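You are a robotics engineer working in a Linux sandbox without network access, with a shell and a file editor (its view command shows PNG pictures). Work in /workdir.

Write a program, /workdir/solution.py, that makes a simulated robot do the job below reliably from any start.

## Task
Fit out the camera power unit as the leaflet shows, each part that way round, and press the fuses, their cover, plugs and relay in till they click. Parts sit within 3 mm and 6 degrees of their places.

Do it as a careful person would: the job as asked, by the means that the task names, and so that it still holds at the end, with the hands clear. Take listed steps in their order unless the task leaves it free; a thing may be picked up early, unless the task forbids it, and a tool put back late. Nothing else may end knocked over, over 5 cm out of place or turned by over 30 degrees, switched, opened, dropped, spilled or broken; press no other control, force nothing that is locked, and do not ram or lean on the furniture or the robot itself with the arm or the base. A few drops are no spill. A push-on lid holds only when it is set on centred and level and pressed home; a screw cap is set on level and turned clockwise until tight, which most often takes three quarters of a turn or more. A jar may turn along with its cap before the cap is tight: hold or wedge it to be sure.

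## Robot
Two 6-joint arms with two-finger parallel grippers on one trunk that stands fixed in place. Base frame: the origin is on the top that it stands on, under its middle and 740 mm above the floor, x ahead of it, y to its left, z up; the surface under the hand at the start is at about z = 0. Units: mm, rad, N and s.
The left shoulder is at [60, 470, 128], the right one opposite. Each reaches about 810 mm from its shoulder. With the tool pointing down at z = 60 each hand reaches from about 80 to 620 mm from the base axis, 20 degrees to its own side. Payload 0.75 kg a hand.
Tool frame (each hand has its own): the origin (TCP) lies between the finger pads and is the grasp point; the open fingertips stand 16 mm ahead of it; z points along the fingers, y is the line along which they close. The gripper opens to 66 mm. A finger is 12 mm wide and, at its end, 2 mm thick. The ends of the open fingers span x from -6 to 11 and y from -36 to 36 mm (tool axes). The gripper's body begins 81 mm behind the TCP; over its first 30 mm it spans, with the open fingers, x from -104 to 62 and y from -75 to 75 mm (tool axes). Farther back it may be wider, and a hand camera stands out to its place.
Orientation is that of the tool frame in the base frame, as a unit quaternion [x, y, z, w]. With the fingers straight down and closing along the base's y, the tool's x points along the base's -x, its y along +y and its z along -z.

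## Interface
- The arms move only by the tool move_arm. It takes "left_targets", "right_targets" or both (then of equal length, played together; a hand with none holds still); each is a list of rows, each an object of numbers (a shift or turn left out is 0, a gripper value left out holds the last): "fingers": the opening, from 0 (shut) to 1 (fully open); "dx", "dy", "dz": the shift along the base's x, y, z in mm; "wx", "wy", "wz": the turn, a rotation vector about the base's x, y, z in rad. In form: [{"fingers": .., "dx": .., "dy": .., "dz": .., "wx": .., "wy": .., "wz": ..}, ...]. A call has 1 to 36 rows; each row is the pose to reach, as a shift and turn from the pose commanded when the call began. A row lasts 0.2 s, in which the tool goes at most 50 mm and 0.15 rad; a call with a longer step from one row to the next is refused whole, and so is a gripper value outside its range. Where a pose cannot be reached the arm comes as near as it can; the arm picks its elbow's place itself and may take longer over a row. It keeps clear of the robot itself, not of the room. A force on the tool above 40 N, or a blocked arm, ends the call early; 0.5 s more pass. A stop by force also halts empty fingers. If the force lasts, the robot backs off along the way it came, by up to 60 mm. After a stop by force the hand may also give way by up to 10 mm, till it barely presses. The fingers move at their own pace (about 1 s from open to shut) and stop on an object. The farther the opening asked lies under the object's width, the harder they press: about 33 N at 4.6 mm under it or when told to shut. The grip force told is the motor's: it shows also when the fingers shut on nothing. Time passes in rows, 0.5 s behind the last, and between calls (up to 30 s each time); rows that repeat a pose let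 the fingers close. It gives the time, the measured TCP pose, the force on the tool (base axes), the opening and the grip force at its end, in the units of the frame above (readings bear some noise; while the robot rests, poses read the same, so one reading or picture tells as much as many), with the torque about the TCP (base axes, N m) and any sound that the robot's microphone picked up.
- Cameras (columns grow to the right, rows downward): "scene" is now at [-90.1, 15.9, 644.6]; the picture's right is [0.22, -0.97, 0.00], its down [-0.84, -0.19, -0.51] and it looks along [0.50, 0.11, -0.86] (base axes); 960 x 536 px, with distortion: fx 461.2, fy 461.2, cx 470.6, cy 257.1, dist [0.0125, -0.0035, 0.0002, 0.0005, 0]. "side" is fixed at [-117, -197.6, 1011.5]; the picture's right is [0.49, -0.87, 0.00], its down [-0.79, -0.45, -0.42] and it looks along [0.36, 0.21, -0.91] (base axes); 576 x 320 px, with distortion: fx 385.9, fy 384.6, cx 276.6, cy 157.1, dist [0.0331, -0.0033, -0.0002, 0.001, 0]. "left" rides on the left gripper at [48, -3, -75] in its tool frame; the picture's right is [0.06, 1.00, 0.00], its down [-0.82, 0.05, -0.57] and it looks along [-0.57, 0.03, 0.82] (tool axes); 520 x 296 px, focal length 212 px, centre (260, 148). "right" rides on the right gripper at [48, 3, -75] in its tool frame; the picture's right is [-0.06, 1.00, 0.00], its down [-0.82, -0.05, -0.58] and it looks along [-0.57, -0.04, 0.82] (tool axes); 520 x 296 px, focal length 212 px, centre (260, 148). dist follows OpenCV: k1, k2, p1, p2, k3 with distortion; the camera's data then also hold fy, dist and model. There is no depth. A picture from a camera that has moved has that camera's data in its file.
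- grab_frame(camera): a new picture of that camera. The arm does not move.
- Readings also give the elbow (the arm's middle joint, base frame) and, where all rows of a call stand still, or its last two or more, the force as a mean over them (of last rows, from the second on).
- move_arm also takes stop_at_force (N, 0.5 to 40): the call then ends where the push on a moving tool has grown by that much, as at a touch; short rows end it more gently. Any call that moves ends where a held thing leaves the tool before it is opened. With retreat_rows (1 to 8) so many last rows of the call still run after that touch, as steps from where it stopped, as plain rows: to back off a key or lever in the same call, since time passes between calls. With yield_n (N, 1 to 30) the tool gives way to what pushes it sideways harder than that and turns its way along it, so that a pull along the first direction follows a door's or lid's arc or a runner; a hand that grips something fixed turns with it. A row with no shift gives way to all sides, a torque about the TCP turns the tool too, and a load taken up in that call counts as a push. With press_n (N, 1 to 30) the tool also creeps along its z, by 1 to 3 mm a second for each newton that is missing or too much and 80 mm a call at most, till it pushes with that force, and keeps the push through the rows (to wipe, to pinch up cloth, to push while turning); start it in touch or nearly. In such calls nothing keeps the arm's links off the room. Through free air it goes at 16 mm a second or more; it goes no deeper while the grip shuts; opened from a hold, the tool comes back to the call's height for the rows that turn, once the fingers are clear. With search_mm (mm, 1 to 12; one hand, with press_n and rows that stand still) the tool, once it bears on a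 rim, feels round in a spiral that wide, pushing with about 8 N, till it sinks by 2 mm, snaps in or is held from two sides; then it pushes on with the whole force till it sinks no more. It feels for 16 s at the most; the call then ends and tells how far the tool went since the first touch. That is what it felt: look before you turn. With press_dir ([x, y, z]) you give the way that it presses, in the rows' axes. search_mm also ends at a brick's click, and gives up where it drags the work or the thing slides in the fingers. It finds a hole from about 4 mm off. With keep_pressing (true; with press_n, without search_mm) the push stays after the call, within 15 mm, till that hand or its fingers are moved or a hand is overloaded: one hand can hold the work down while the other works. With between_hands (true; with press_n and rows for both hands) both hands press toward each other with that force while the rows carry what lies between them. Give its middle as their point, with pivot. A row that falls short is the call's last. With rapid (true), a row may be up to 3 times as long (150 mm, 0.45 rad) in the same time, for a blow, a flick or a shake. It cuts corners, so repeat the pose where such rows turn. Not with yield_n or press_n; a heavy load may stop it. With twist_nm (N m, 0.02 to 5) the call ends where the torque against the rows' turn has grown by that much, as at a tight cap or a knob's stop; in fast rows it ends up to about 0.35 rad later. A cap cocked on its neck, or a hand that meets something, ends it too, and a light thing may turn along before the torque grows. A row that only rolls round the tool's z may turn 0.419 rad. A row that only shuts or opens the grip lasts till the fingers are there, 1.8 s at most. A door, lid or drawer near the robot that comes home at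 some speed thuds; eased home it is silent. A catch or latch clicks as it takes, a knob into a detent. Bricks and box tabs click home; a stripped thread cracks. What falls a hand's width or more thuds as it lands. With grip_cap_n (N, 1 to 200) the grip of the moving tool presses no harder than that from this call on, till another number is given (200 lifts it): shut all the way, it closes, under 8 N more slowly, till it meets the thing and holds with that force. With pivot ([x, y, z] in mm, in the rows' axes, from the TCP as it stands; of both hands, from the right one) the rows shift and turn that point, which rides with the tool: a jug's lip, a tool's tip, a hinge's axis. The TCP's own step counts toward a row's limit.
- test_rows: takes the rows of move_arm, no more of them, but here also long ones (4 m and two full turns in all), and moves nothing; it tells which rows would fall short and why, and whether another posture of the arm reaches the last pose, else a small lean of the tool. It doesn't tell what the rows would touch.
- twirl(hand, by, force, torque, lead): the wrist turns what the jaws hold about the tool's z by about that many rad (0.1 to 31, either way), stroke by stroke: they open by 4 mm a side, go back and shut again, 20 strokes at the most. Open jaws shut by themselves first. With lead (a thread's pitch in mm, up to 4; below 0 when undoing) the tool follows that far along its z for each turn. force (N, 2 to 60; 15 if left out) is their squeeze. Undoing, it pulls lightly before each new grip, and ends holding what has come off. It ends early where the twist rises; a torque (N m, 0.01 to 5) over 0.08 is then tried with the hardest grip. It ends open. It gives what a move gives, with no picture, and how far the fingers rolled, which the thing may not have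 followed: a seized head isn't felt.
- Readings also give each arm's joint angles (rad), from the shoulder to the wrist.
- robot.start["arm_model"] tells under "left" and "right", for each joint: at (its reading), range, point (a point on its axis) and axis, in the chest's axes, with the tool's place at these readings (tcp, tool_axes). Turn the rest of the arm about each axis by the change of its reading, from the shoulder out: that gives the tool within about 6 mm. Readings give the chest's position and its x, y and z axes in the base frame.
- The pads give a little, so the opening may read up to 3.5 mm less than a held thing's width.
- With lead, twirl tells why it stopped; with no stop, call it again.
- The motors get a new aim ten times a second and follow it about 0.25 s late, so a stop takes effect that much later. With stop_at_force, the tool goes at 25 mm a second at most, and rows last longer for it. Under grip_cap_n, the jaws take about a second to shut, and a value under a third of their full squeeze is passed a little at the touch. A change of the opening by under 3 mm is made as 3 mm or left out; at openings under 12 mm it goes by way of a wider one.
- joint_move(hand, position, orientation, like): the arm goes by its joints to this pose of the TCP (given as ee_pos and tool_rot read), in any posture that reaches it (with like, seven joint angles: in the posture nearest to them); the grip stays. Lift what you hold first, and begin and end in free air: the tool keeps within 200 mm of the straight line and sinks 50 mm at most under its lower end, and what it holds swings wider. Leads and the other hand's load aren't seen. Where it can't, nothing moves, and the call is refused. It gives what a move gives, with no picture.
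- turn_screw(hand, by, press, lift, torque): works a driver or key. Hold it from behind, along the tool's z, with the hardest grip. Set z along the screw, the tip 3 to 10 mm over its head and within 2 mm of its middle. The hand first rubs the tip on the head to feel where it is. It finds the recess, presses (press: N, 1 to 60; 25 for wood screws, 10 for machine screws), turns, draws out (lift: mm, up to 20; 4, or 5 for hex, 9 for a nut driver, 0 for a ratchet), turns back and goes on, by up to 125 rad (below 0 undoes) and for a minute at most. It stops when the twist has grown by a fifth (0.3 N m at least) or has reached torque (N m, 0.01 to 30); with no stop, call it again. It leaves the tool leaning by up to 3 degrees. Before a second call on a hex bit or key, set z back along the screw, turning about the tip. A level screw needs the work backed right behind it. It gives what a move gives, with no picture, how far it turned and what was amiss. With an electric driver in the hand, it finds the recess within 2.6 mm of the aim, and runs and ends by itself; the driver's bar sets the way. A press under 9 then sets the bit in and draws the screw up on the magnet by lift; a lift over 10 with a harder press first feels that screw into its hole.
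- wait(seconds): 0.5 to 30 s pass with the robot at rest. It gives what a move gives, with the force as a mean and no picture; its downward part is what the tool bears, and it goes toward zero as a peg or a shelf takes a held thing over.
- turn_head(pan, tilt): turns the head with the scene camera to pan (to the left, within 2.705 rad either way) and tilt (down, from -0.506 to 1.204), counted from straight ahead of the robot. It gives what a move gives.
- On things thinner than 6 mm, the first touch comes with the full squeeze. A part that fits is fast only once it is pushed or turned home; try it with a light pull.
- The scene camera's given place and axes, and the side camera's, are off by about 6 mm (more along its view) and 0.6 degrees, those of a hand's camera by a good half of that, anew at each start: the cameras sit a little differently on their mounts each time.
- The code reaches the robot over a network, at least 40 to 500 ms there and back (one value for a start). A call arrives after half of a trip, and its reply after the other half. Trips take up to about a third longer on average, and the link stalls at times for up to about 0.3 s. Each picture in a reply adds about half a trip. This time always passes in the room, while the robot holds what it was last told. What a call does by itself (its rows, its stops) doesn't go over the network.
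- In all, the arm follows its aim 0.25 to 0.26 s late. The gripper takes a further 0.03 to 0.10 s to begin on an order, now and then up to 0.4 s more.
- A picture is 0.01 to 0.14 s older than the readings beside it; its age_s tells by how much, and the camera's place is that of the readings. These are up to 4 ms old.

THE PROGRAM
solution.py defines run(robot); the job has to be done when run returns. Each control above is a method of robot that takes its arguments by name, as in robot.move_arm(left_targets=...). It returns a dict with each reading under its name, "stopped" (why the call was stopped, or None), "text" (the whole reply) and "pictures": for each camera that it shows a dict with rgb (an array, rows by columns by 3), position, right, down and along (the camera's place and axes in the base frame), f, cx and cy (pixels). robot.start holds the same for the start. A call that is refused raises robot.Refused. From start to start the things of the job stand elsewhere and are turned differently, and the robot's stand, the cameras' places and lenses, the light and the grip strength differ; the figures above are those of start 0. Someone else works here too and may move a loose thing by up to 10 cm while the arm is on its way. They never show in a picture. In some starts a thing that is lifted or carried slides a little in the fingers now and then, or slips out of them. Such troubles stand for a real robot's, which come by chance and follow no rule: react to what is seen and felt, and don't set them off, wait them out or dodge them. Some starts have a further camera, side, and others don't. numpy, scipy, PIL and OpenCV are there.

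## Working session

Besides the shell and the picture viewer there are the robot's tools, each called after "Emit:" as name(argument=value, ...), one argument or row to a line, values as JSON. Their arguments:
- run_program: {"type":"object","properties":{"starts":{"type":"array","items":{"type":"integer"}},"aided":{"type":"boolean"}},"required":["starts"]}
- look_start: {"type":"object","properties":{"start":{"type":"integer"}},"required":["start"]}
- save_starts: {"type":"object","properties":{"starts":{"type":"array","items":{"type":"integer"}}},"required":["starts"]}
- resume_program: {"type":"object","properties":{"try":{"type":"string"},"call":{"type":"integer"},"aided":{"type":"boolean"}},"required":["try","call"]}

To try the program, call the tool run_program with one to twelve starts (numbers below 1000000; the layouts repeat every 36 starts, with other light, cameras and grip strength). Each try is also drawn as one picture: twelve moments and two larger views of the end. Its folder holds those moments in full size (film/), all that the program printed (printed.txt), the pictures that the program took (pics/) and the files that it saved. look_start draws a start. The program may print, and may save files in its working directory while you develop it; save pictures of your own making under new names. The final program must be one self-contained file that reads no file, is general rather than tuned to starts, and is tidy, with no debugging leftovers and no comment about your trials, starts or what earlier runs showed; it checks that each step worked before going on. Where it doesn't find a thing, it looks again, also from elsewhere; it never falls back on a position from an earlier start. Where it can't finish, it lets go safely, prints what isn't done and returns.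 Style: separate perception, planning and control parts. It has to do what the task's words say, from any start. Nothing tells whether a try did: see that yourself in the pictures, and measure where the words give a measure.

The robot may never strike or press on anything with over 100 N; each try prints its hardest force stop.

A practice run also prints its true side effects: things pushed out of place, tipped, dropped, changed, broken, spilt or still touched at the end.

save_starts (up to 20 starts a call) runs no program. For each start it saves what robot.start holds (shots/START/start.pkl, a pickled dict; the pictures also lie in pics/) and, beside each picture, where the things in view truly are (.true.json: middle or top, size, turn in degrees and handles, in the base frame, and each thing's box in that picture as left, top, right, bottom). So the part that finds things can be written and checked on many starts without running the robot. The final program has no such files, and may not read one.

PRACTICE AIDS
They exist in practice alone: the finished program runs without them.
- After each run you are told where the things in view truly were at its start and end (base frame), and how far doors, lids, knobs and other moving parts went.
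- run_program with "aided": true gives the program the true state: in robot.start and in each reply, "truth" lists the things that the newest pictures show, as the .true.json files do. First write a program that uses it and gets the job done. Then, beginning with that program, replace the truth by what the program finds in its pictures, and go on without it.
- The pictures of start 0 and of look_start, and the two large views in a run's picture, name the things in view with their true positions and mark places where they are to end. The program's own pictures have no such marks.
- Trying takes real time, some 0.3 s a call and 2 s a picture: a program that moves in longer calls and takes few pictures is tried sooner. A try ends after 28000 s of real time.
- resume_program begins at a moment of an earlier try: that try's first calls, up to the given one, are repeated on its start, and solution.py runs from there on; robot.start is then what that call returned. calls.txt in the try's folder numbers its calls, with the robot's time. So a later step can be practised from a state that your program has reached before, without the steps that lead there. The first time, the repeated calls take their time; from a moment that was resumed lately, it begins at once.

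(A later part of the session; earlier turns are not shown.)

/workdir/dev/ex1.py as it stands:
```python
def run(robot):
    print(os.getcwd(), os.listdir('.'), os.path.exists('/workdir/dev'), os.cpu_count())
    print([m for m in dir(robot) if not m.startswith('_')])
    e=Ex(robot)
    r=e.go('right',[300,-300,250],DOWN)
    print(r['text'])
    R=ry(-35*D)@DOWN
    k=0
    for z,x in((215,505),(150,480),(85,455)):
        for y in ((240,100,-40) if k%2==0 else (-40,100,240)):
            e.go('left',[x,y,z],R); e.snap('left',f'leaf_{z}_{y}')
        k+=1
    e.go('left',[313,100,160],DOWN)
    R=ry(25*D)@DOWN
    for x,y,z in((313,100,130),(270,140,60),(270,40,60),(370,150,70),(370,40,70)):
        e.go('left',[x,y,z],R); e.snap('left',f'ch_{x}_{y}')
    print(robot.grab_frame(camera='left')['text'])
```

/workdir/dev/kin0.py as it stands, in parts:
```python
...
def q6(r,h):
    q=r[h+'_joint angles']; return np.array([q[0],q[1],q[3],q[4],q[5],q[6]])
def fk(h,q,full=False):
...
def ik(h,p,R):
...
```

Emit:
run_program(
  starts=[3,8,0,7],
  aided=true,
)

```text
start 3: the program ran to its end; ended at 217 s after 121 calls; force stops 1, the hardest at 40 N; side effects: none; picture: runs/006_start3/film.png
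truly, at the start (base frame, mm): supply module middle [82.0, 257.0, 17.0], turned 82.0 degrees; backup battery middle [358.0, 322.0, 26.0], turned -169.0 degrees; purple fuse middle [172.0, -57.0, 3.0], turned 153.0 degrees; pink fuse middle [455.0, -65.0, 3.0], turned 19.0 degrees; orange fuse middle [381.0, -78.0, 3.0], turned 49.0 degrees; red fuse middle [183.0, -131.0, 3.0], turned 74.0 degrees; output plug middle [146.0, -182.0, 6.0], turned 43.0 degrees; output plug middle [473.0, -109.0, 6.0], turned -3.0 degrees; output plug middle [524.0, -217.0, 6.0], turned -114.0 degrees; output plug middle [485.0, 172.0, 6.0], turned 3.0 degrees; blue relay middle [382.0, -135.0, 14.0], turned 104.0 degrees; fuse cover middle [335.0, 417.0, 14.0], turned -11.0 degrees; fuse stand middle [278.0, -145.0, 8.0], turned -90.0 degrees; leaflet middle [617.0, 177.0, 133.0], turned -91.0 degrees; power unit chassis middle [313.0, 100.0, 11.0], turned -90.0 degrees; sealing ring middle [380.0, -376.0, 18.0], turned -90.0 degrees
truly, at the end (base frame, mm): supply module middle [82.0, 257.0, 17.0], turned 82.0 degrees; backup battery middle [358.0, 322.0, 26.0], turned -169.0 degrees; purple fuse middle [172.0, -57.0, 3.0], turned 153.0 degrees; pink fuse middle [424.0, -79.0, 3.0], turned 43.0 degrees; orange fuse middle [381.0, -89.0, 3.0], turned 42.0 degrees; red fuse middle [183.0, -131.0, 3.0], turned 74.0 degrees; output plug middle [146.0, -182.0, 6.0], turned 43.0 degrees; output plug middle [470.0, -103.0, 6.0], turned -9.0 degrees; output plug middle [524.0, -217.0, 6.0], turned -114.0 degrees; output plug middle [485.0, 172.0, 6.0], turned 3.0 degrees; blue relay middle [369.0, -135.0, 14.0], turned 117.0 degrees; fuse cover middle [335.0, 417.0, 14.0], turned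 -11.0 degrees; sensor board middle [296.0, -376.0, 23.0], turned -90.0 degrees; power board middle [296.0, -464.0, 21.0], turned -90.0 degrees; sealing ring middle [380.0, -376.0, 18.0], turned -90.0 degrees; ribbed parts board middle [338.0, -420.0, 8.0], turned -90.0 degrees
ose is now the measured one clock: 16.7
left_ee_pos: [110.9, 278.6, 88.3]
left_tool_rot: [0.962, -0.271, 0.007, -0.02]
left_wrist_force: [-3.7, 4.4, -5.9]
left_ft_torque: [-0.39, -0.15, -0.1]
left_finger_gap: 65.9
left_finger_force: 0.1
left_joint angles: [1.344, -0.401, 0.0, 2.456, -0.037, 1.114, -2.332]
left_elbow: [46.1, 53
snap supply_module0_2 1.0s
STOP stopped in row 4 (left hand): the force on the tool passed its limit at 40 N (the readings are from after the stop); the commanded pose is now the measured one clock: 18.1
left_ee_pos: [105.0, 287.1, 79.8]
left_tool_rot: [0.987, -0.158, -0.004, -0.026]
left_wrist_force: [-0.1, 3.1, -7.8]
left_ft_torque: [-0.29, 0.06, 0.03]
left_finger_gap: 65.9
left_finger_force: 0.0
left_joint angles: [1.344, -0.4, 0.0, 2.489, -0.016, 1.105, -2.11]
left_elbow: [46.1, 531.
snap supply_module0_3 0.5s
snap supply_module0_5 0.5s
snap supply_module0_6 0.7s
snap backup_battery0_0 0.5s
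snap backup_battery0_1 0.8s
snap backup_battery0_2 1.1s
snap backup_battery0_3 0.5s
snap backup_battery0_4 1.0s
snap backup_battery0_5 0.5s
snap backup_battery0_6 1.2s
snap purple_fuse1_0 0.6s
snap purple_fuse1_1 0.7s
snap purple_fuse1_3 1.2s
snap pink_fuse1_3 0.6s
snap orange_fuse1_2 0.6s
snap red_fuse1_1 0.5s
snap red_fuse1_3 0.9s
snap output_plug1_1 0.6s
snap blue_relay1_3 0.7s
snap fuse_cover0_0 0.9s
snap fuse_cover0_1 0.5s
snap fuse_cover0_2 1.0s
snap fuse_cover0_3 0.4s
snap fuse_stand0_1 0.5s
snap fuse_stand0_3 1.5s
STOP stopped in row 16 (left hand): the arm was blocked (upper arm on something outside); the commanded pose is now the measured one clock: 108.2
left_ee_pos: [314.8, 294.0, 212.8]
left_tool_rot: [-0.421, 0.875, -0.157, 0.181]
left_wrist_force: [-4.1, 1.8, -4.5]
left_ft_torque: [0.35, 0.21, 0.07]
left_finger_gap: 65.9
left_finger_force: 0.0
left_joint angles: [0.742, -0.44, 0.0, 2.129, -0.25, 1.028, 1.721]
left_elbow: [6.0, 519.9
snap supply_module0_4 1.3s
snap purple_fuse1_2 0.7s
snap pink_fuse1_0 0.7s
snap pink_fuse1_1 1.3s
snap pink_fuse1_2 0.6s
snap orange_fuse1_0 0.7s
snap orange_fuse1_1 0.6s
snap orange_fuse1_3 1.2s
snap red_fuse1_0 0.6s
snap red_fuse1_2 1.0s
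snap output_plug1_0 0.6s
snap output_plug1_2 1.3s
snap output_plug1_3 0.7s
snap output_plug2_0 0.6s
snap output_plug2_1 0.7s
snap output_plug2_2 1.2s
snap output_plug2_3 0.6s
snap blue_relay1_0 1.3s
snap blue_relay1_1 0.7s
snap blue_relay1_2 0.7s
snap blue_relay1_4 0.6s
snap blue_relay1_5 0.7s
snap blue_relay1_6 1.7s
snap fuse_stand0_0 1.5s
snap fuse_stand0_2 0.8s

start 8: the program ran to its end; ended at 236 s after 121 calls; force stops 1, the hardest at 40 N; side effects: none; picture: runs/006_start8/film.png
truly, at the start (base frame, mm): supply module middle [174.0, 308.0, 17.0], turned 161.0 degrees; backup battery middle [255.0, 427.0, 26.0], turned -123.0 degrees; purple fuse middle [138.0, -20.0, 3.0], turned 97.0 degrees; pink fuse middle [305.0, -275.0, 3.0], turned -3.0 degrees; orange fuse middle [375.0, -215.0, 3.0], turned -73.0 degrees; red fuse middle [175.0, 37.0, 3.0], turned 43.0 degrees; output plug middle [188.0, -216.0, 6.0], turned -170.0 degrees; output plug middle [447.0, -66.0, 6.0], turned 94.0 degrees; output plug middle [455.0, -122.0, 6.0], turned -26.0 degrees; output plug middle [495.0, 87.0, 6.0], turned 19.0 degrees; blue relay middle [371.0, -296.0, 14.0], turned 68.0 degrees; fuse cover middle [478.0, 260.0, 14.0], turned 99.0 degrees; fuse stand middle [278.0, -145.0, 8.0], turned -90.0 degrees; sealing ring middle [380.0, -376.0, 18.0], turned -90.0 degrees; sensor board middle [296.0, -376.0, 23.0], turned -90.0 degrees; power unit chassis middle [313.0, 100.0, 11.0], turned -90.0 degrees
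truly, at the end (base frame, mm): supply module middle [174.0, 308.0, 17.0], turned 161.0 degrees; backup battery middle [255.0, 427.0, 26.0], turned -123.0 degrees; purple fuse middle [138.0, -20.0, 3.0], turned 97.0 degrees; pink fuse middle [305.0, -275.0, 3.0], turned -3.0 degrees; orange fuse middle [375.0, -215.0, 3.0], turned -73.0 degrees; red fuse middle [175.0, 37.0, 3.0], turned 43.0 degrees; output plug middle [188.0, -216.0, 6.0], turned -170.0 degrees; output plug middle [447.0, -66.0, 6.0], turned 94.0 degrees; output plug middle [434.0, -137.0, 6.0], turned -24.0 degrees; output plug middle [495.0, 87.0, 6.0], turned 19.0 degrees; blue relay middle [371.0, -296.0, 14.0], turned 68.0 degrees; fuse cover middle [478.0, 260.0, 14.0], turned 99.0 degrees; sensor board middle [296.0, -376.0, 23.0], turned -90.0 degrees; power board middle [296.0, -464.0, 21.0], turned -90.0 degrees; sealing ring middle [380.0, -376.0, 18.0], turned -90.0 degrees; ribbed parts board middle [338.0, -420.0, 8.0], turned -90.0 degrees
(left hand): the arm was blocked (upper arm on something outside); the commanded pose is now the measured one clock: 20.8
left_ee_pos: [149.4, 320.1, 110.1]
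left_tool_rot: [0.417, 0.899, 0.124, -0.049]
left_wrist_force: [2.7, -4.2, -2.2]
left_ft_torque: [-0.1, -0.11, -0.04]
left_finger_gap: 66.1
left_finger_force: 0.1
left_joint angles: [1.169, -0.367, 0.0, 2.374, -0.12, 1.377, 0.339]
left_elbow: [39.9, 518
snap supply_module0_5 1.0s
snap supply_module0_6 0.6s
STOP stopped in row 8 (left hand): the force on the tool passed its limit at 40 N (the readings are from after the stop); the commanded pose is now the measured one clock: 34.1
left_ee_pos: [241.2, 367.4, 101.3]
left_tool_rot: [0.683, 0.726, 0.077, 0.012]
left_wrist_force: [0.2, 10.4, -6.0]
left_ft_torque: [-0.18, -0.23, -0.07]
left_finger_gap: 66.1
left_finger_force: 0.0
left_joint angles: [0.661, -0.438, 0.0, 2.443, -0.171, 1.105, -0.777]
left_elbow: [2.0, 51
snap backup_battery0_0 0.6s
snap backup_battery0_1 0.6s
snap backup_battery0_2 1.1s
snap backup_battery0_3 0.5s
STOP stopped in row 5 (left hand): the arm was blocked (upper arm on something outside); the commanded pose is now the measured one clock: 43.9
left_ee_pos: [220.4, 423.5, 98.9]
left_tool_rot: [0.12, 0.989, 0.081, 0.012]
left_wrist_force: [-0.1, 0.1, -8.4]
left_ft_torque: [-0.1, -0.38, -0.07]
left_finger_gap: 66.1
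left_finger_force: 0.1
left_joint angles: [0.475, -0.543, 0.0, 2.525, -0.173, 1.201, 0.297]
left_elbow: [-33.0, 518.
snap backup_battery0_4 0.6s
snap backup_battery0_5 1.0s
snap backup_battery0_6 0.6s
snap purple_fuse1_0 0.6s
snap purple_fuse1_2 1.3s
snap red_fuse1_0 0.6s
snap red_fuse1_2 1.4s
snap red_fuse1_3 0.6s
snap output_plug1_2 1.1s
snap output_plug2_2 0.6s
snap fuse_cover0_0 1.0s
snap fuse_cover0_1 0.6s
snap fuse_cover0_2 1.0s
snap fuse_cover0_3 0.6s
snap fuse_stand0_1 0.9s
snap fuse_stand0_3 1.2s
snap purple_fuse1_1 1.3s
snap purple_fuse1_3 0.6s
snap pink_fuse1_0 0.8s
snap pink_fuse1_1 1.5s
snap pink_fuse1_2 0.7s
snap pink_fuse1_3 1.1s
snap orange_fuse1_0 1.2s
snap orange_fuse1_1 0.5s
snap orange_fuse1_2 0.6s
snap orange_fuse1_3 1.4s
snap red_fuse1_1 1.3s
snap output_plug1_0 0.6s
snap output_plug1_1 0.6s
snap output_plug1_3 1.2s
snap output_plug2_0 0.6s
snap output_plug2_1 1.3s
snap output_plug2_3 0.6s
snap blue_relay1_0 0.8s
snap blue_relay1_1 1.0s
snap blue_relay1_2 0.8s
snap blue_relay1_3 0.8s
snap blue_relay1_4 1.3s
snap blue_relay1_5 0.6s
snap blue_relay1_6 0.7s
snap fuse_stand0_0 0.7s
snap fuse_stand0_2 0.7s

start 0: the program ran to its end; ended at 167 s after 120 calls; force stops 1, the hardest at 40 N; side effects: none; picture: runs/006_start0/film.png
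truly, at the start (base frame, mm): supply module middle [58.0, 185.0, 17.0], turned -68.0 degrees; backup battery middle [425.0, 315.0, 26.0], turned 66.0 degrees; purple fuse middle [262.0, -303.0, 3.0], turned 141.0 degrees; pink fuse middle [158.0, -50.0, 3.0], turned -170.0 degrees; orange fuse middle [231.0, -50.0, 3.0], turned -62.0 degrees; red fuse middle [393.0, -111.0, 3.0], turned -25.0 degrees; output plug middle [449.0, 132.0, 6.0], turned 156.0 degrees; output plug middle [346.0, -159.0, 6.0], turned -103.0 degrees; output plug middle [451.0, 37.0, 6.0], turned -66.0 degrees; output plug middle [437.0, -194.0, 6.0], turned -71.0 degrees; blue relay middle [167.0, 27.0, 14.0], turned 30.0 degrees; fuse cover middle [216.0, 313.0, 14.0], turned -138.0 degrees; fuse stand middle [278.0, -145.0, 8.0], turned -90.0 degrees; power unit chassis middle [313.0, 100.0, 11.0], turned -90.0 degrees; leaflet middle [594.0, 185.0, 133.0], turned -85.0 degrees; sensor board middle [296.0, -376.0, 23.0], turned -90.0 degrees
truly, at the end (base frame, mm): supply module middle [58.0, 185.0, 17.0], turned -68.0 degrees; backup battery middle [425.0, 315.0, 26.0], turned 66.0 degrees; purple fuse middle [262.0, -303.0, 3.0], turned 141.0 degrees; pink fuse middle [158.0, -50.0, 3.0], turned -170.0 degrees; orange fuse middle [231.0, -50.0, 3.0], turned -62.0 degrees; red fuse middle [393.0, -111.0, 3.0], turned -25.0 degrees; output plug middle [449.0, 132.0, 6.0], turned 156.0 degrees; output plug middle [347.0, -159.0, 6.0], turned -103.0 degrees; output plug middle [451.0, 37.0, 6.0], turned -66.0 degrees; output plug middle [437.0, -194.0, 6.0], turned -71.0 degrees; blue relay middle [167.0, 27.0, 14.0], turned 30.0 degrees; fuse cover middle [216.0, 313.0, 14.0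], turned -138.0 degrees; fuse stand middle [279.0, -143.0, 8.0], turned -90.0 degrees; power unit chassis middle [311.0, 103.0, 11.0], turned -91.0 degrees; sensor board middle [296.0, -376.0, 23.0], turned -90.0 degrees; sealing ring middle [380.0, -376.0, 18.0], turned -90.0 degrees
STOP stopped in row 25 (right hand): the arm was blocked (hand on the other arm); the commanded pose is now the measured one clock: 133.8
left_ee_pos: [325.0, -70.7, 193.6]
left_tool_rot: [0.849, -0.338, 0.069, 0.401]
left_wrist_force: [-0.5, 4.5, -0.9]
left_ft_torque: [0.19, 0.13, -0.18]
left_finger_gap: 65.9
left_finger_force: 0.1
left_joint angles: [0.929, 0.499, 0.0, 1.192, 0.747, 0.969, 3.028]
left_elbow: [177.0, 313
snap pink_fuse1_1 1.3s
STOP stopped in row 5 (right hand): the force on the tool passed its limit at 40 N (the readings are from after the stop) (hand on the other arm); the commanded pose is now the measured one clock: 135.6
left_ee_pos: [351.6, -50.8, 177.2]
left_tool_rot: [0.861, -0.338, 0.079, 0.372]
left_wrist_force: [3.5, -0.4, 0.6]
left_ft_torque: [0.34, 0.03, -0.23]
left_finger_gap: 65.5
left_finger_force: 0.2
left_joint angles: [0.881, 0.51, 0.0, 1.203, 0.693, 0.979, 3.009]
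left_elbow: [186.0, 317.1
snap pink_fuse1_2 0.7s
snap pink_fuse1_3 0.7s
snap orange_fuse1_1 0.6s
snap red_fuse1_0 0.7s
STOP stopped in row 20 (right hand): the arm was blocked (hand on the other arm); the commanded pose is now the measured one clock: 153.0
left_ee_pos: [334.9, -64.6, 184.8]
left_tool_rot: [0.859, -0.327, 0.069, 0.388]
left_wrist_force: [0.5, -1.8, -0.3]
left_ft_torque: [-0.17, -0.02, 0.18]
left_finger_gap: 65.9
left_finger_force: 0.1
left_joint angles: [0.915, 0.506, 0.0, 1.194, 0.717, 0.967, 3.053]
left_elbow: [181.0, 31
snap red_fuse1_1 1.2s
STOP stopped in row 5 (right hand): the arm was blocked (hand on the other arm); the commanded pose is now the measured one clock: 155.2
left_ee_pos: [338.9, -65.5, 187.7]
left_tool_rot: [0.861, -0.313, 0.071, 0.394]
left_wrist_force: [1.4, -1.6, 1.0]
left_ft_torque: [0.25, -0.1, 0.13]
left_finger_gap: 65.9
left_finger_force: 0.1
left_joint angles: [0.911, 0.506, 0.0, 1.192, 0.723, 0.955, 3.075]
left_elbow: [181.0, 314.1
snap red_fuse1_2 0.7s
snap output_plug2_0 0.6s
snap output_plug2_1 0.7s
snap output_plug2_3 1.3s
snap blue_relay1_3 0.6s
snap fuse_stand0_0 0.6s
STOP stopped in row 6 (right hand): the arm was blocked (hand on the other arm); the commanded pose is now the measured one clock: 165.8
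left_ee_pos: [301.7, -84.4, 193.4]
left_tool_rot: [0.842, -0.35, 0.06, 0.406]
left_wrist_force: [2.1, -2.3, 2.4]
left_ft_torque: [0.22, 0.05, -0.28]
left_finger_gap: 65.9
left_finger_force: 0.0
left_joint angles: [0.974, 0.503, 0.0, 1.19, 0.752, 0.956, 3.039]
left_elbow: [171.2, 307.1, 
snap fuse_stand0_2 0.6s

start 7: the program ran to its end; ended at 284 s after 128 calls; force stops 0; side effects: none; picture: runs/006_start7/film.png
truly, at the start (base frame, mm): supply module middle [120.0, 273.0, 17.0], turned -107.0 degrees; backup battery middle [418.0, 314.0, 26.0], turned 23.0 degrees; purple fuse middle [318.0, -47.0, 3.0], turned -178.0 degrees; pink fuse middle [367.0, -101.0, 3.0], turned 95.0 degrees; orange fuse middle [191.0, -191.0, 3.0], turned 163.0 degrees; red fuse middle [192.0, -317.0, 3.0], turned -138.0 degrees; output plug middle [419.0, -73.0, 6.0], turned 25.0 degrees; output plug middle [371.0, -62.0, 6.0], turned -26.0 degrees; output plug middle [127.0, -70.0, 6.0], turned 47.0 degrees; output plug middle [265.0, -96.0, 12.0], turned 70.0 degrees; blue relay middle [132.0, -234.0, 14.0], turned -174.0 degrees; fuse cover middle [311.0, 426.0, 14.0], turned -41.0 degrees; power unit chassis middle [313.0, 100.0, 11.0], turned -90.0 degrees; fuse stand middle [258.0, -150.0, 8.0], turned -88.0 degrees; sensor board middle [296.0, -376.0, 23.0], turned -90.0 degrees; sealing ring middle [380.0, -376.0, 18.0], turned -90.0 degrees
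truly, at the end (base frame, mm): supply module middle [120.0, 273.0, 17.0], turned -107.0 degrees; backup battery middle [418.0, 314.0, 26.0], turned 23.0 degrees; purple fuse middle [316.0, -42.0, 3.0], turned -176.0 degrees; pink fuse middle [367.0, -101.0, 3.0], turned 95.0 degrees; orange fuse middle [191.0, -191.0, 3.0], turned 163.0 degrees; red fuse middle [192.0, -317.0, 3.0], turned -138.0 degrees; output plug middle [411.0, -53.0, 6.0], turned 25.0 degrees; output plug middle [371.0, -62.0, 6.0], turned -26.0 degrees; output plug middle [127.0, -70.0, 6.0], turned 47.0 degrees; output plug middle [302.0, -188.0, 12.0], turned 41.0 degrees; blue relay middle [132.0, -234.0, 14.0], turned -174.0 degrees; fuse cover middle [311.0, 426.0, 14.0], turned -41.0 degrees; sensor board middle [296.0, -376.0, 23.0], turned -90.0 degrees; power board middle [296.0, -464.0, 21.0], turned -90.0 degrees; sealing ring middle [380.0, -376.0, 18.0], turned -90.0 degrees; ribbed parts board middle [338.0, -420.0, 8.0], turned -90.0 degrees
was blocked (upper arm on something outside); the commanded pose is now the measured one clock: 21.9
left_ee_pos: [157.7, 304.6, 109.8]
left_tool_rot: [0.938, 0.309, -0.155, 0.034]
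left_wrist_force: [0.3, 0.5, -4.8]
left_ft_torque: [0.05, 0.0, 0.0]
left_finger_gap: 65.9
left_finger_force: 0.1
left_joint angles: [0.723, -0.428, 0.0, 2.433, 0.318, 1.253, -1.899]
left_elbow: [7.0, 517.0, 4
snap supply_module0_3 1.6s
STOP stopped in row 3 (left hand): the arm was blocked (upper arm on something outside); the commanded pose is now the measured one clock: 23.7
left_ee_pos: [159.2, 305.9, 108.8]
left_tool_rot: [0.918, 0.367, -0.15, 0.022]
left_wrist_force: [-0.8, -0.8, -1.7]
left_ft_torque: [-0.12, -0.3, 0.09]
left_finger_gap: 65.9
left_finger_force: 0.0
left_joint angles: [0.728, -0.428, 0.0, 2.433, 0.304, 1.248, -1.768]
left_elbow: [8.1, 517.
snap supply_module0_4 0.8s
STOP stopped in row 3 (left hand): the arm was blocked (upper arm on something outside); the commanded pose is now the measured one clock: 25.6
left_ee_pos: [158.9, 309.0, 109.1]
left_tool_rot: [0.9, 0.411, -0.147, 0.005]
left_wrist_force: [0.7, -0.7, 2.0]
left_ft_torque: [0.19, 0.12, -0.05]
left_finger_gap: 65.9
left_finger_force: 0.0
left_joint angles: [0.73, -0.428, 0.0, 2.429, 0.288, 1.264, -1.662]
left_elbow: [8.1, 517.1, 4
snap supply_module0_5 0.7s
snap supply_module0_6 0.8s
snap backup_battery0_0 1.4s
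snap backup_battery0_1 0.8s
snap backup_battery0_2 1.3s
snap backup_battery0_3 0.6s
snap backup_battery0_4 1.2s
snap backup_battery0_5 0.8s
snap backup_battery0_6 1.2s
snap purple_fuse1_0 1.5s
snap purple_fuse1_2 0.8s
snap pink_fuse1_2 1.1s
snap orange_fuse1_2 0.7s
snap output_plug1_1 1.3s
snap output_plug1_3 0.7s
snap output_plug2_0 0.7s
snap fuse_cover0_0 0.7s
snap fuse_cover0_1 1.3s
snap fuse_cover0_2 0.8s
snap fuse_cover0_3 0.8s
snap fuse_stand0_1 0.9s
snap fuse_stand0_3 0.8s
snap purple_fuse1_1 0.8s
snap purple_fuse1_3 0.8s
snap pink_fuse1_0 0.9s
snap pink_fuse1_1 0.8s
snap pink_fuse1_3 0.7s
snap orange_fuse1_0 0.7s
snap orange_fuse1_1 0.7s
snap orange_fuse1_3 0.9s
snap red_fuse1_0 0.8s
snap red_fuse1_1 1.0s
snap red_fuse1_2 1.7s
snap red_fuse1_3 1.0s
snap output_plug1_0 0.9s
snap output_plug1_2 0.9s
snap output_plug2_1 1.5s
snap output_plug2_2 1.0s
snap output_plug2_3 0.8s
snap blue_relay1_0 1.2s
snap blue_relay1_1 0.8s
snap blue_relay1_2 0.9s
snap blue_relay1_3 0.8s
snap blue_relay1_4 0.8s
snap blue_relay1_5 0.9s
snap blue_relay1_6 0.8s
snap fuse_stand0_0 1.0s
snap fuse_stand0_2 0.8s
```

```bash
cd /workdir/runs; ls; ls -l --time-style=full-iso 00*/solution.py 00*/printed.txt | awk '{print $7,$9}'
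```

```text
003_start2
004_start10
005_start10
006_start0
006_start3
006_start7
006_start8
01:55:29.442322765 004_start10/printed.txt
01:55:03.323053425 004_start10/solution.py
02:05:51.417073538 005_start10/printed.txt
01:59:43.945003471 005_start10/solution.py
02:10:27.791958686 006_start0/printed.txt
02:07:31.268927897 006_start0/solution.py
02:11:11.128316763 006_start3/printed.txt
02:07:29.153588184 006_start3/solution.py
02:11:57.694283549 006_start7/printed.txt
02:07:22.539646754 006_start7/solution.py
02:11:23.421016915 006_start8/printed.txt
02:07:30.824773520 006_start8/solution.py
```

```bash
cd /workdir/runs; python3 ../dev/mont.py 006_start8/blue_relay1_?.png 006_start7/blue_relay1_{0,2,4}.png  006_start8/output_plug{1,2}_?.png 006_start7/output_plug1_{0,2}.png  006_start8/{pink,orange}_fuse1_?.png 006_start7/red_fuse1_{0,2}.png -c 6 -s 3 -r 205 135 315 240
```

```text
(no output)
```

View /workdir/view/a.png

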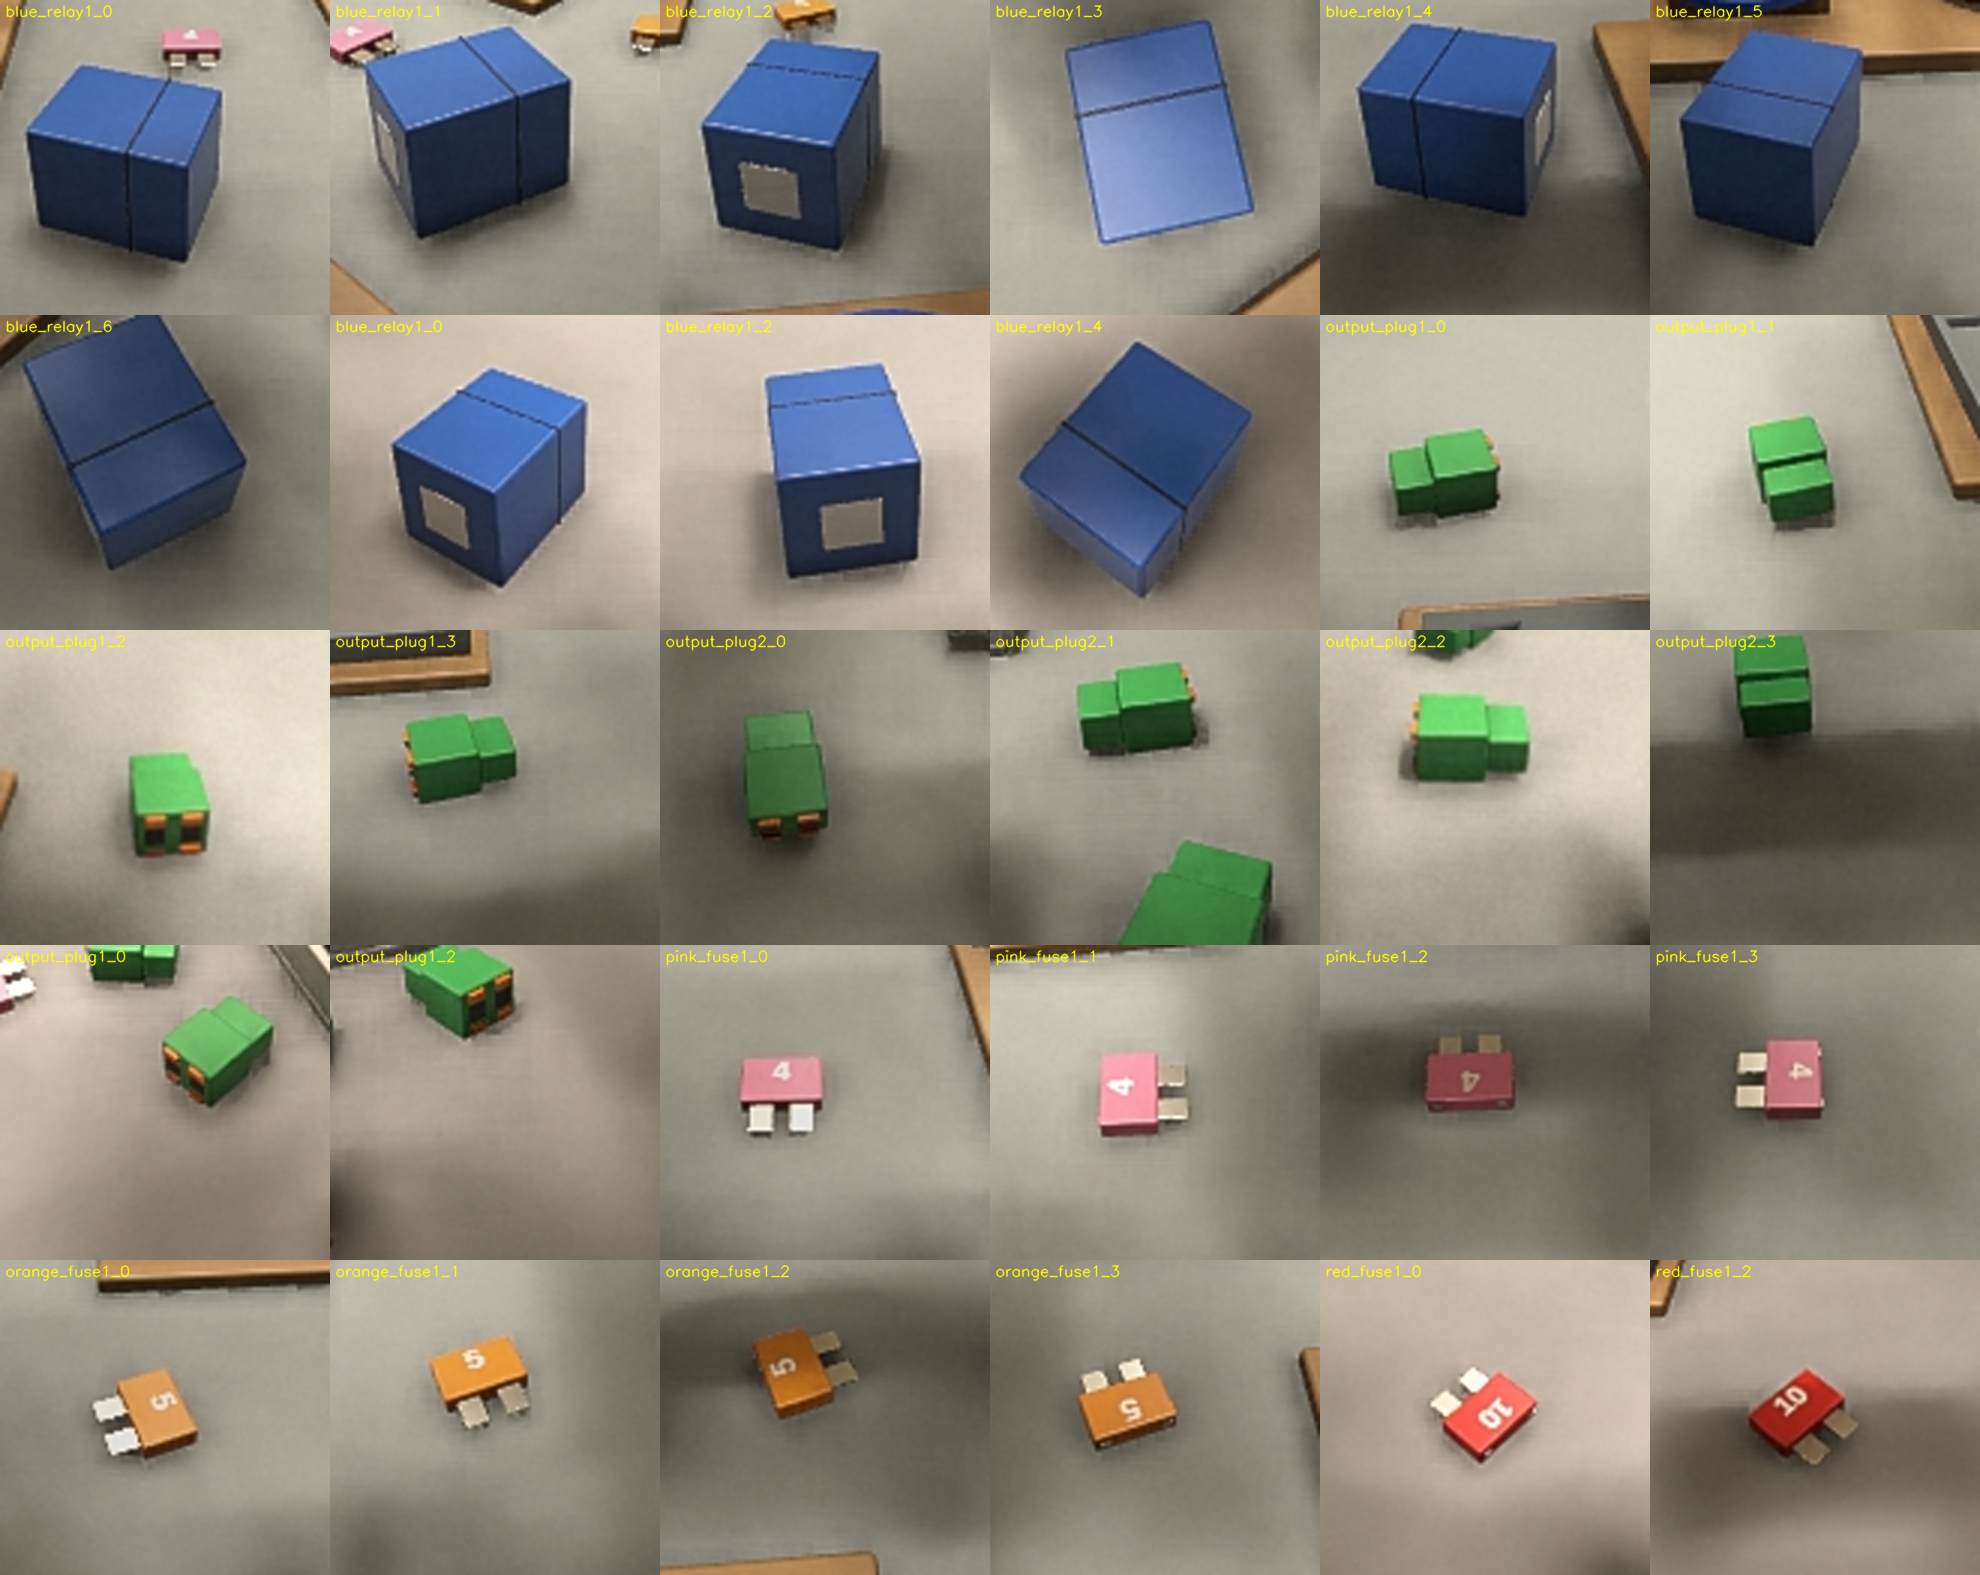

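```bash
cd /workdir/runs; python3 ../dev/mont.py 006_start7/backup_battery0_{0,2,4}.png 006_start8/supply_module0_{0,1,2}.png  006_start7/fuse_cover0_{0,1,2}.png 006_start7/fuse_stand0_{0,2,3}.png -c 3 -s 2 -r 100 80 420 296
```

```text
(no output)
```

View /workdir/view/a.png

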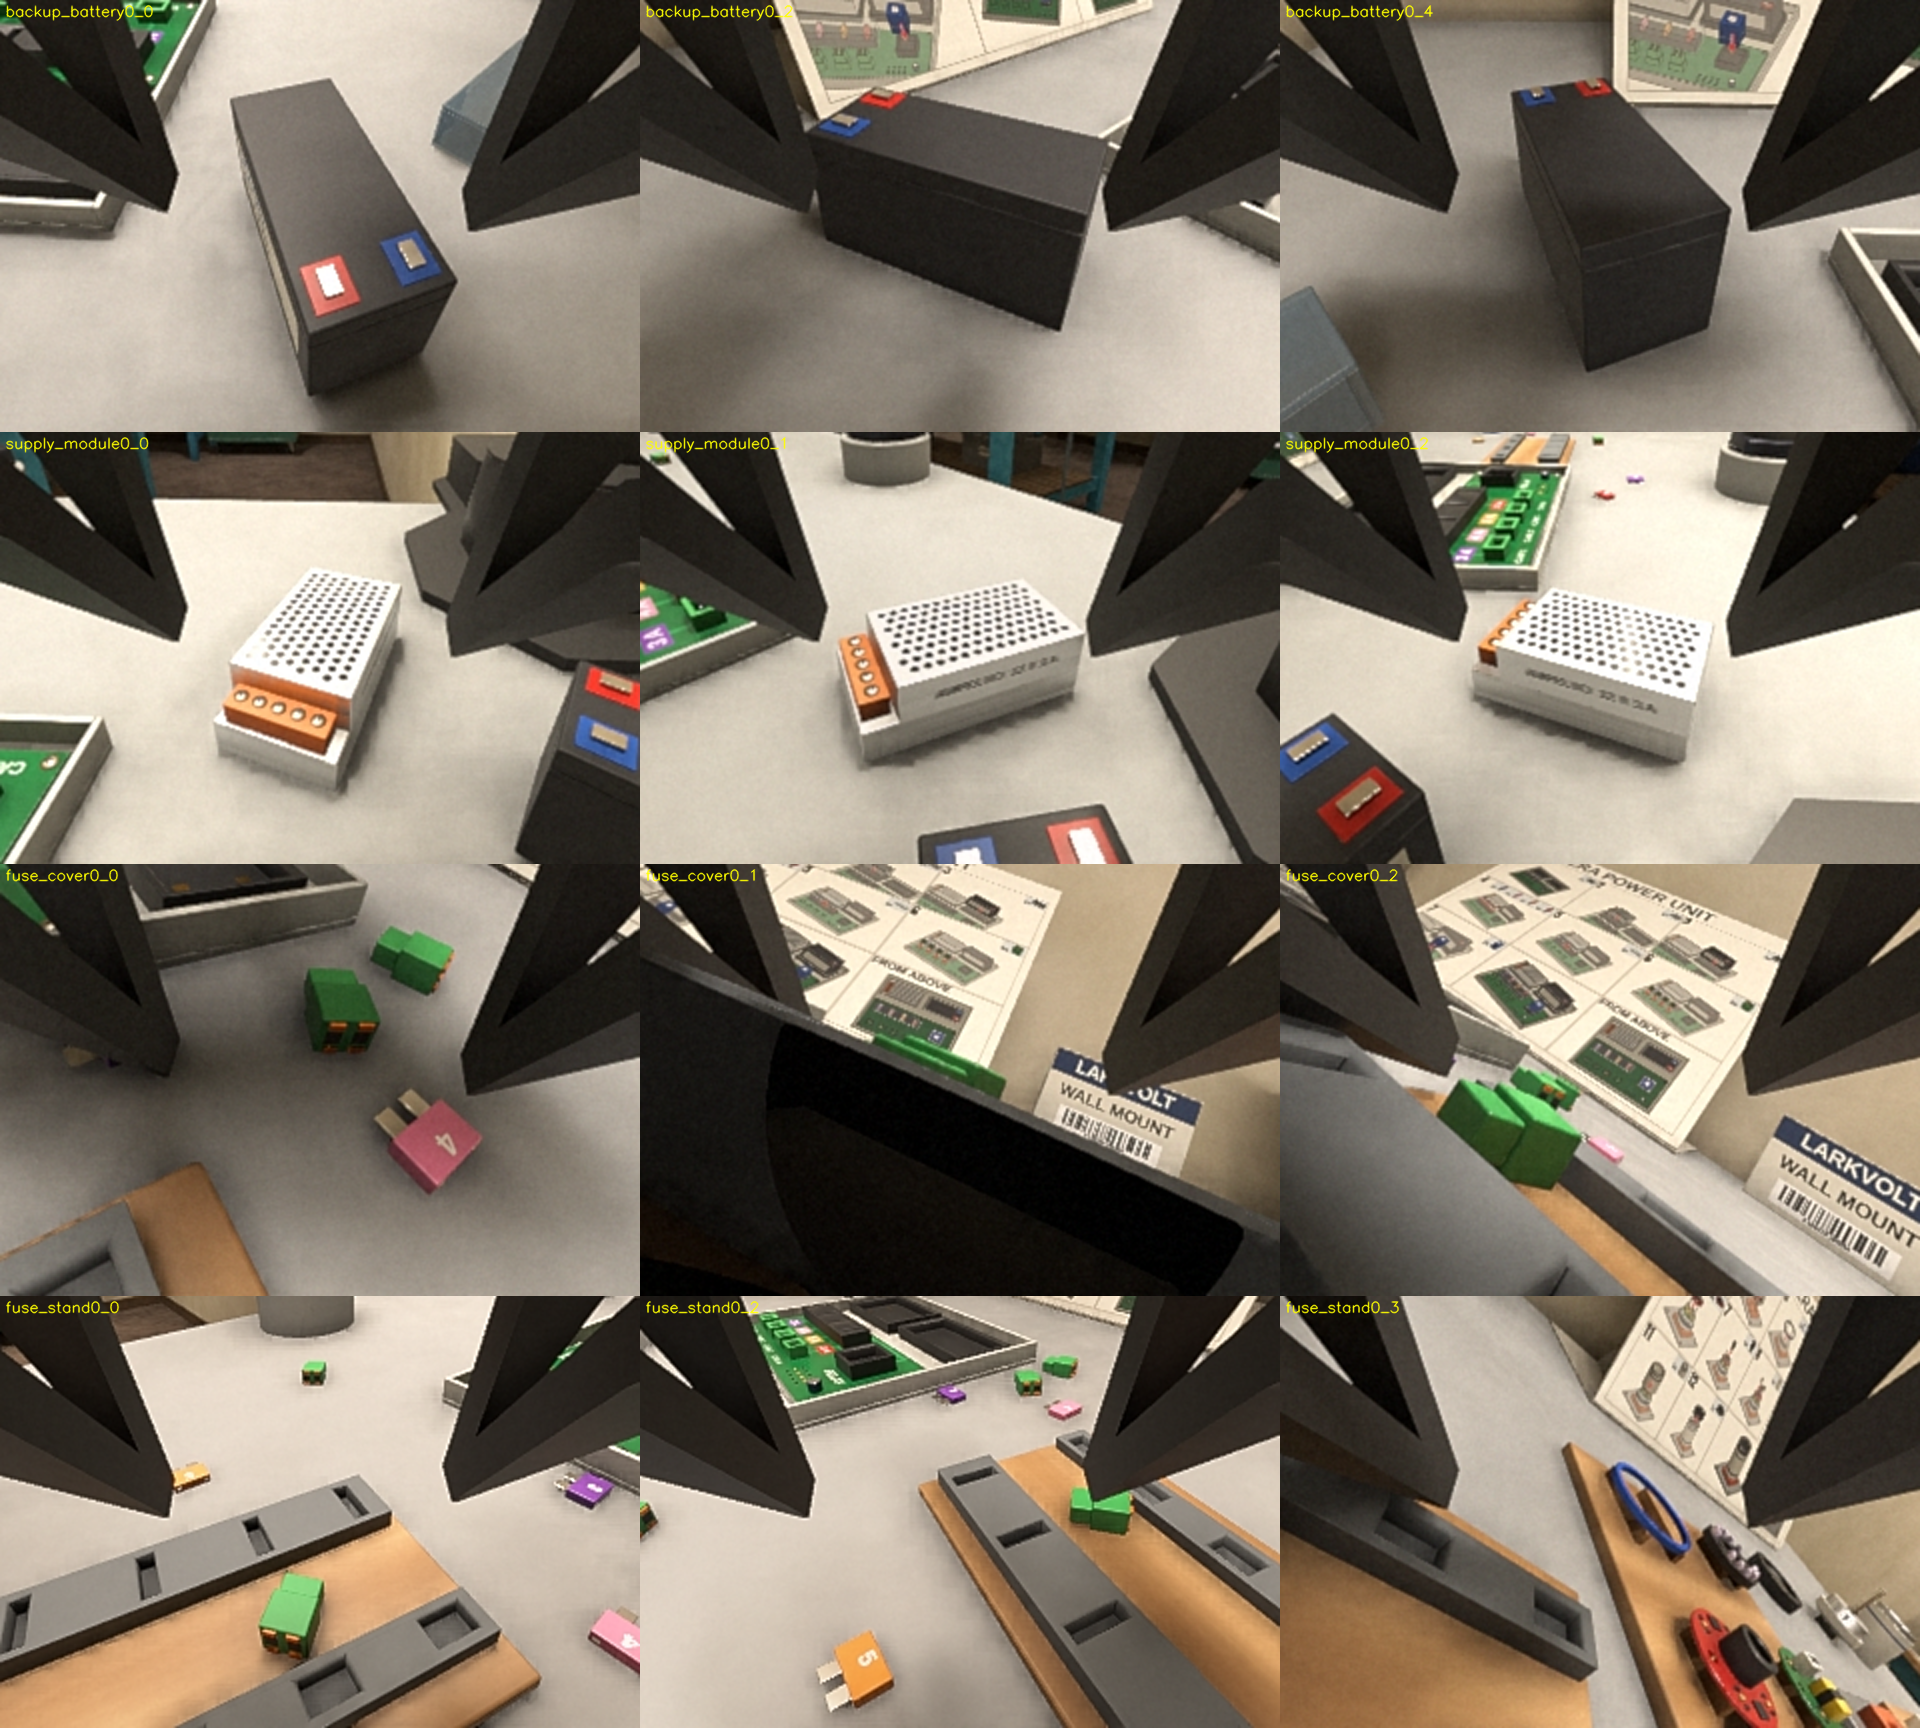

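```bash
cd /workdir; cat > dev/an1.py <<'E'
import sys,pickle; sys.path.insert(0,'/workdir/dev')
from kin0 import *
np.set_printoptions(precision=1,suppress=True,linewidth=200)
log=pickle.load(open('/workdir/runs/005_start10/log.pkl','rb'))
E=[];TQ=[];Q=[];QC=[]
for kind,(p,R),r in log:
    qc=ik('left',p,R); q=q6(r,'left'); pm=np.array(r['left_ee_pos']); Rm=Rot.from_quat(r['left_tool_rot']).as_matrix(); qm=ik('left',pm,Rm)
    _,_,J=fk('left',q,True); J=J.copy(); J[:3]/=1000
    E.append(qm-qc); Q.append(qm); QC.append(qc); TQ.append(J.T@np.r_[r['left_wrist_force'],r['left_ft_torque']])
E,TQ,Q,QC=map(np.array,(E,TQ,Q,QC))
for j in range(6):
    k=np.polyfit(E[:,j],TQ[:,j],1); print(j,k,np.std(TQ[:,j]-np.polyval(k,E[:,j])))
import cv2
im=np.full((1200,1800,3),255,np.uint8)
for j in range(6):
    y0=100+200*j; cv2.line(im,(0,y0),(1800,y0),(200,200,200))
    for i in range(1,len(E)):
        x=i*13
        s=np.sign(QC[i,j]-QC[i-1,j])
        cv2.circle(im,(x,int(y0-E[i,j]*4000)),3,(0,0,255) if s>0 else (255,0,0),-1)
        if i>50: cv2.circle(im,(x,int(y0-(Q[i,j]-Q[50,j])*2000)),2,(0,160,0),-1)
    cv2.putText(im,f'j{j} err (20px=5mrad)',(5,y0-80),0,.6,(0,0,0))
cv2.imwrite('/workdir/view/a.png',im)
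for j in range(6):
    s=np.sign(np.diff(QC[:50,j])); big=abs(np.diff(QC[:50,j]))>.05
    print(j,[ (round(1e3*np.mean(E[1:50,j][(s==g)&big]),1),round(1e3*np.std(E[1:50,j][(s==g)&big]),1)) for g in(1,-1)])
E
python3 dev/an1.py
```

```text
0 [ 4. -0.] 0.6600915151046157
1 [-16.2   0.8] 1.5310701658923846
2 [283.4  -5.1] 3.122705322231606
3 [-6.2  0.1] 0.23594560890943406
4 [-103.6   -1.1] 2.582117842648265
5 [1.8 0. ] 0.03691442602867362
0 [(np.float64(-2.6), np.float64(5.5)), (np.float64(2.7), np.float64(5.4))]
1 [(np.float64(-14.3), np.float64(10.4)), (np.float64(22.5), np.float64(8.7))]
2 [(np.float64(5.4), np.float64(8.1)), (np.float64(30.3), np.float64(16.9))]
3 [(np.float64(1.6), np.float64(12.2)), (np.float64(5.2), np.float64(12.5))]
4 [(np.float64(-12.4), np.float64(13.0)), (np.float64(1.7), np.float64(12.0))]
5 [(np.float64(-3.2), np.float64(9.5)), (np.float64(2.3), np.float64(10.2))]
```

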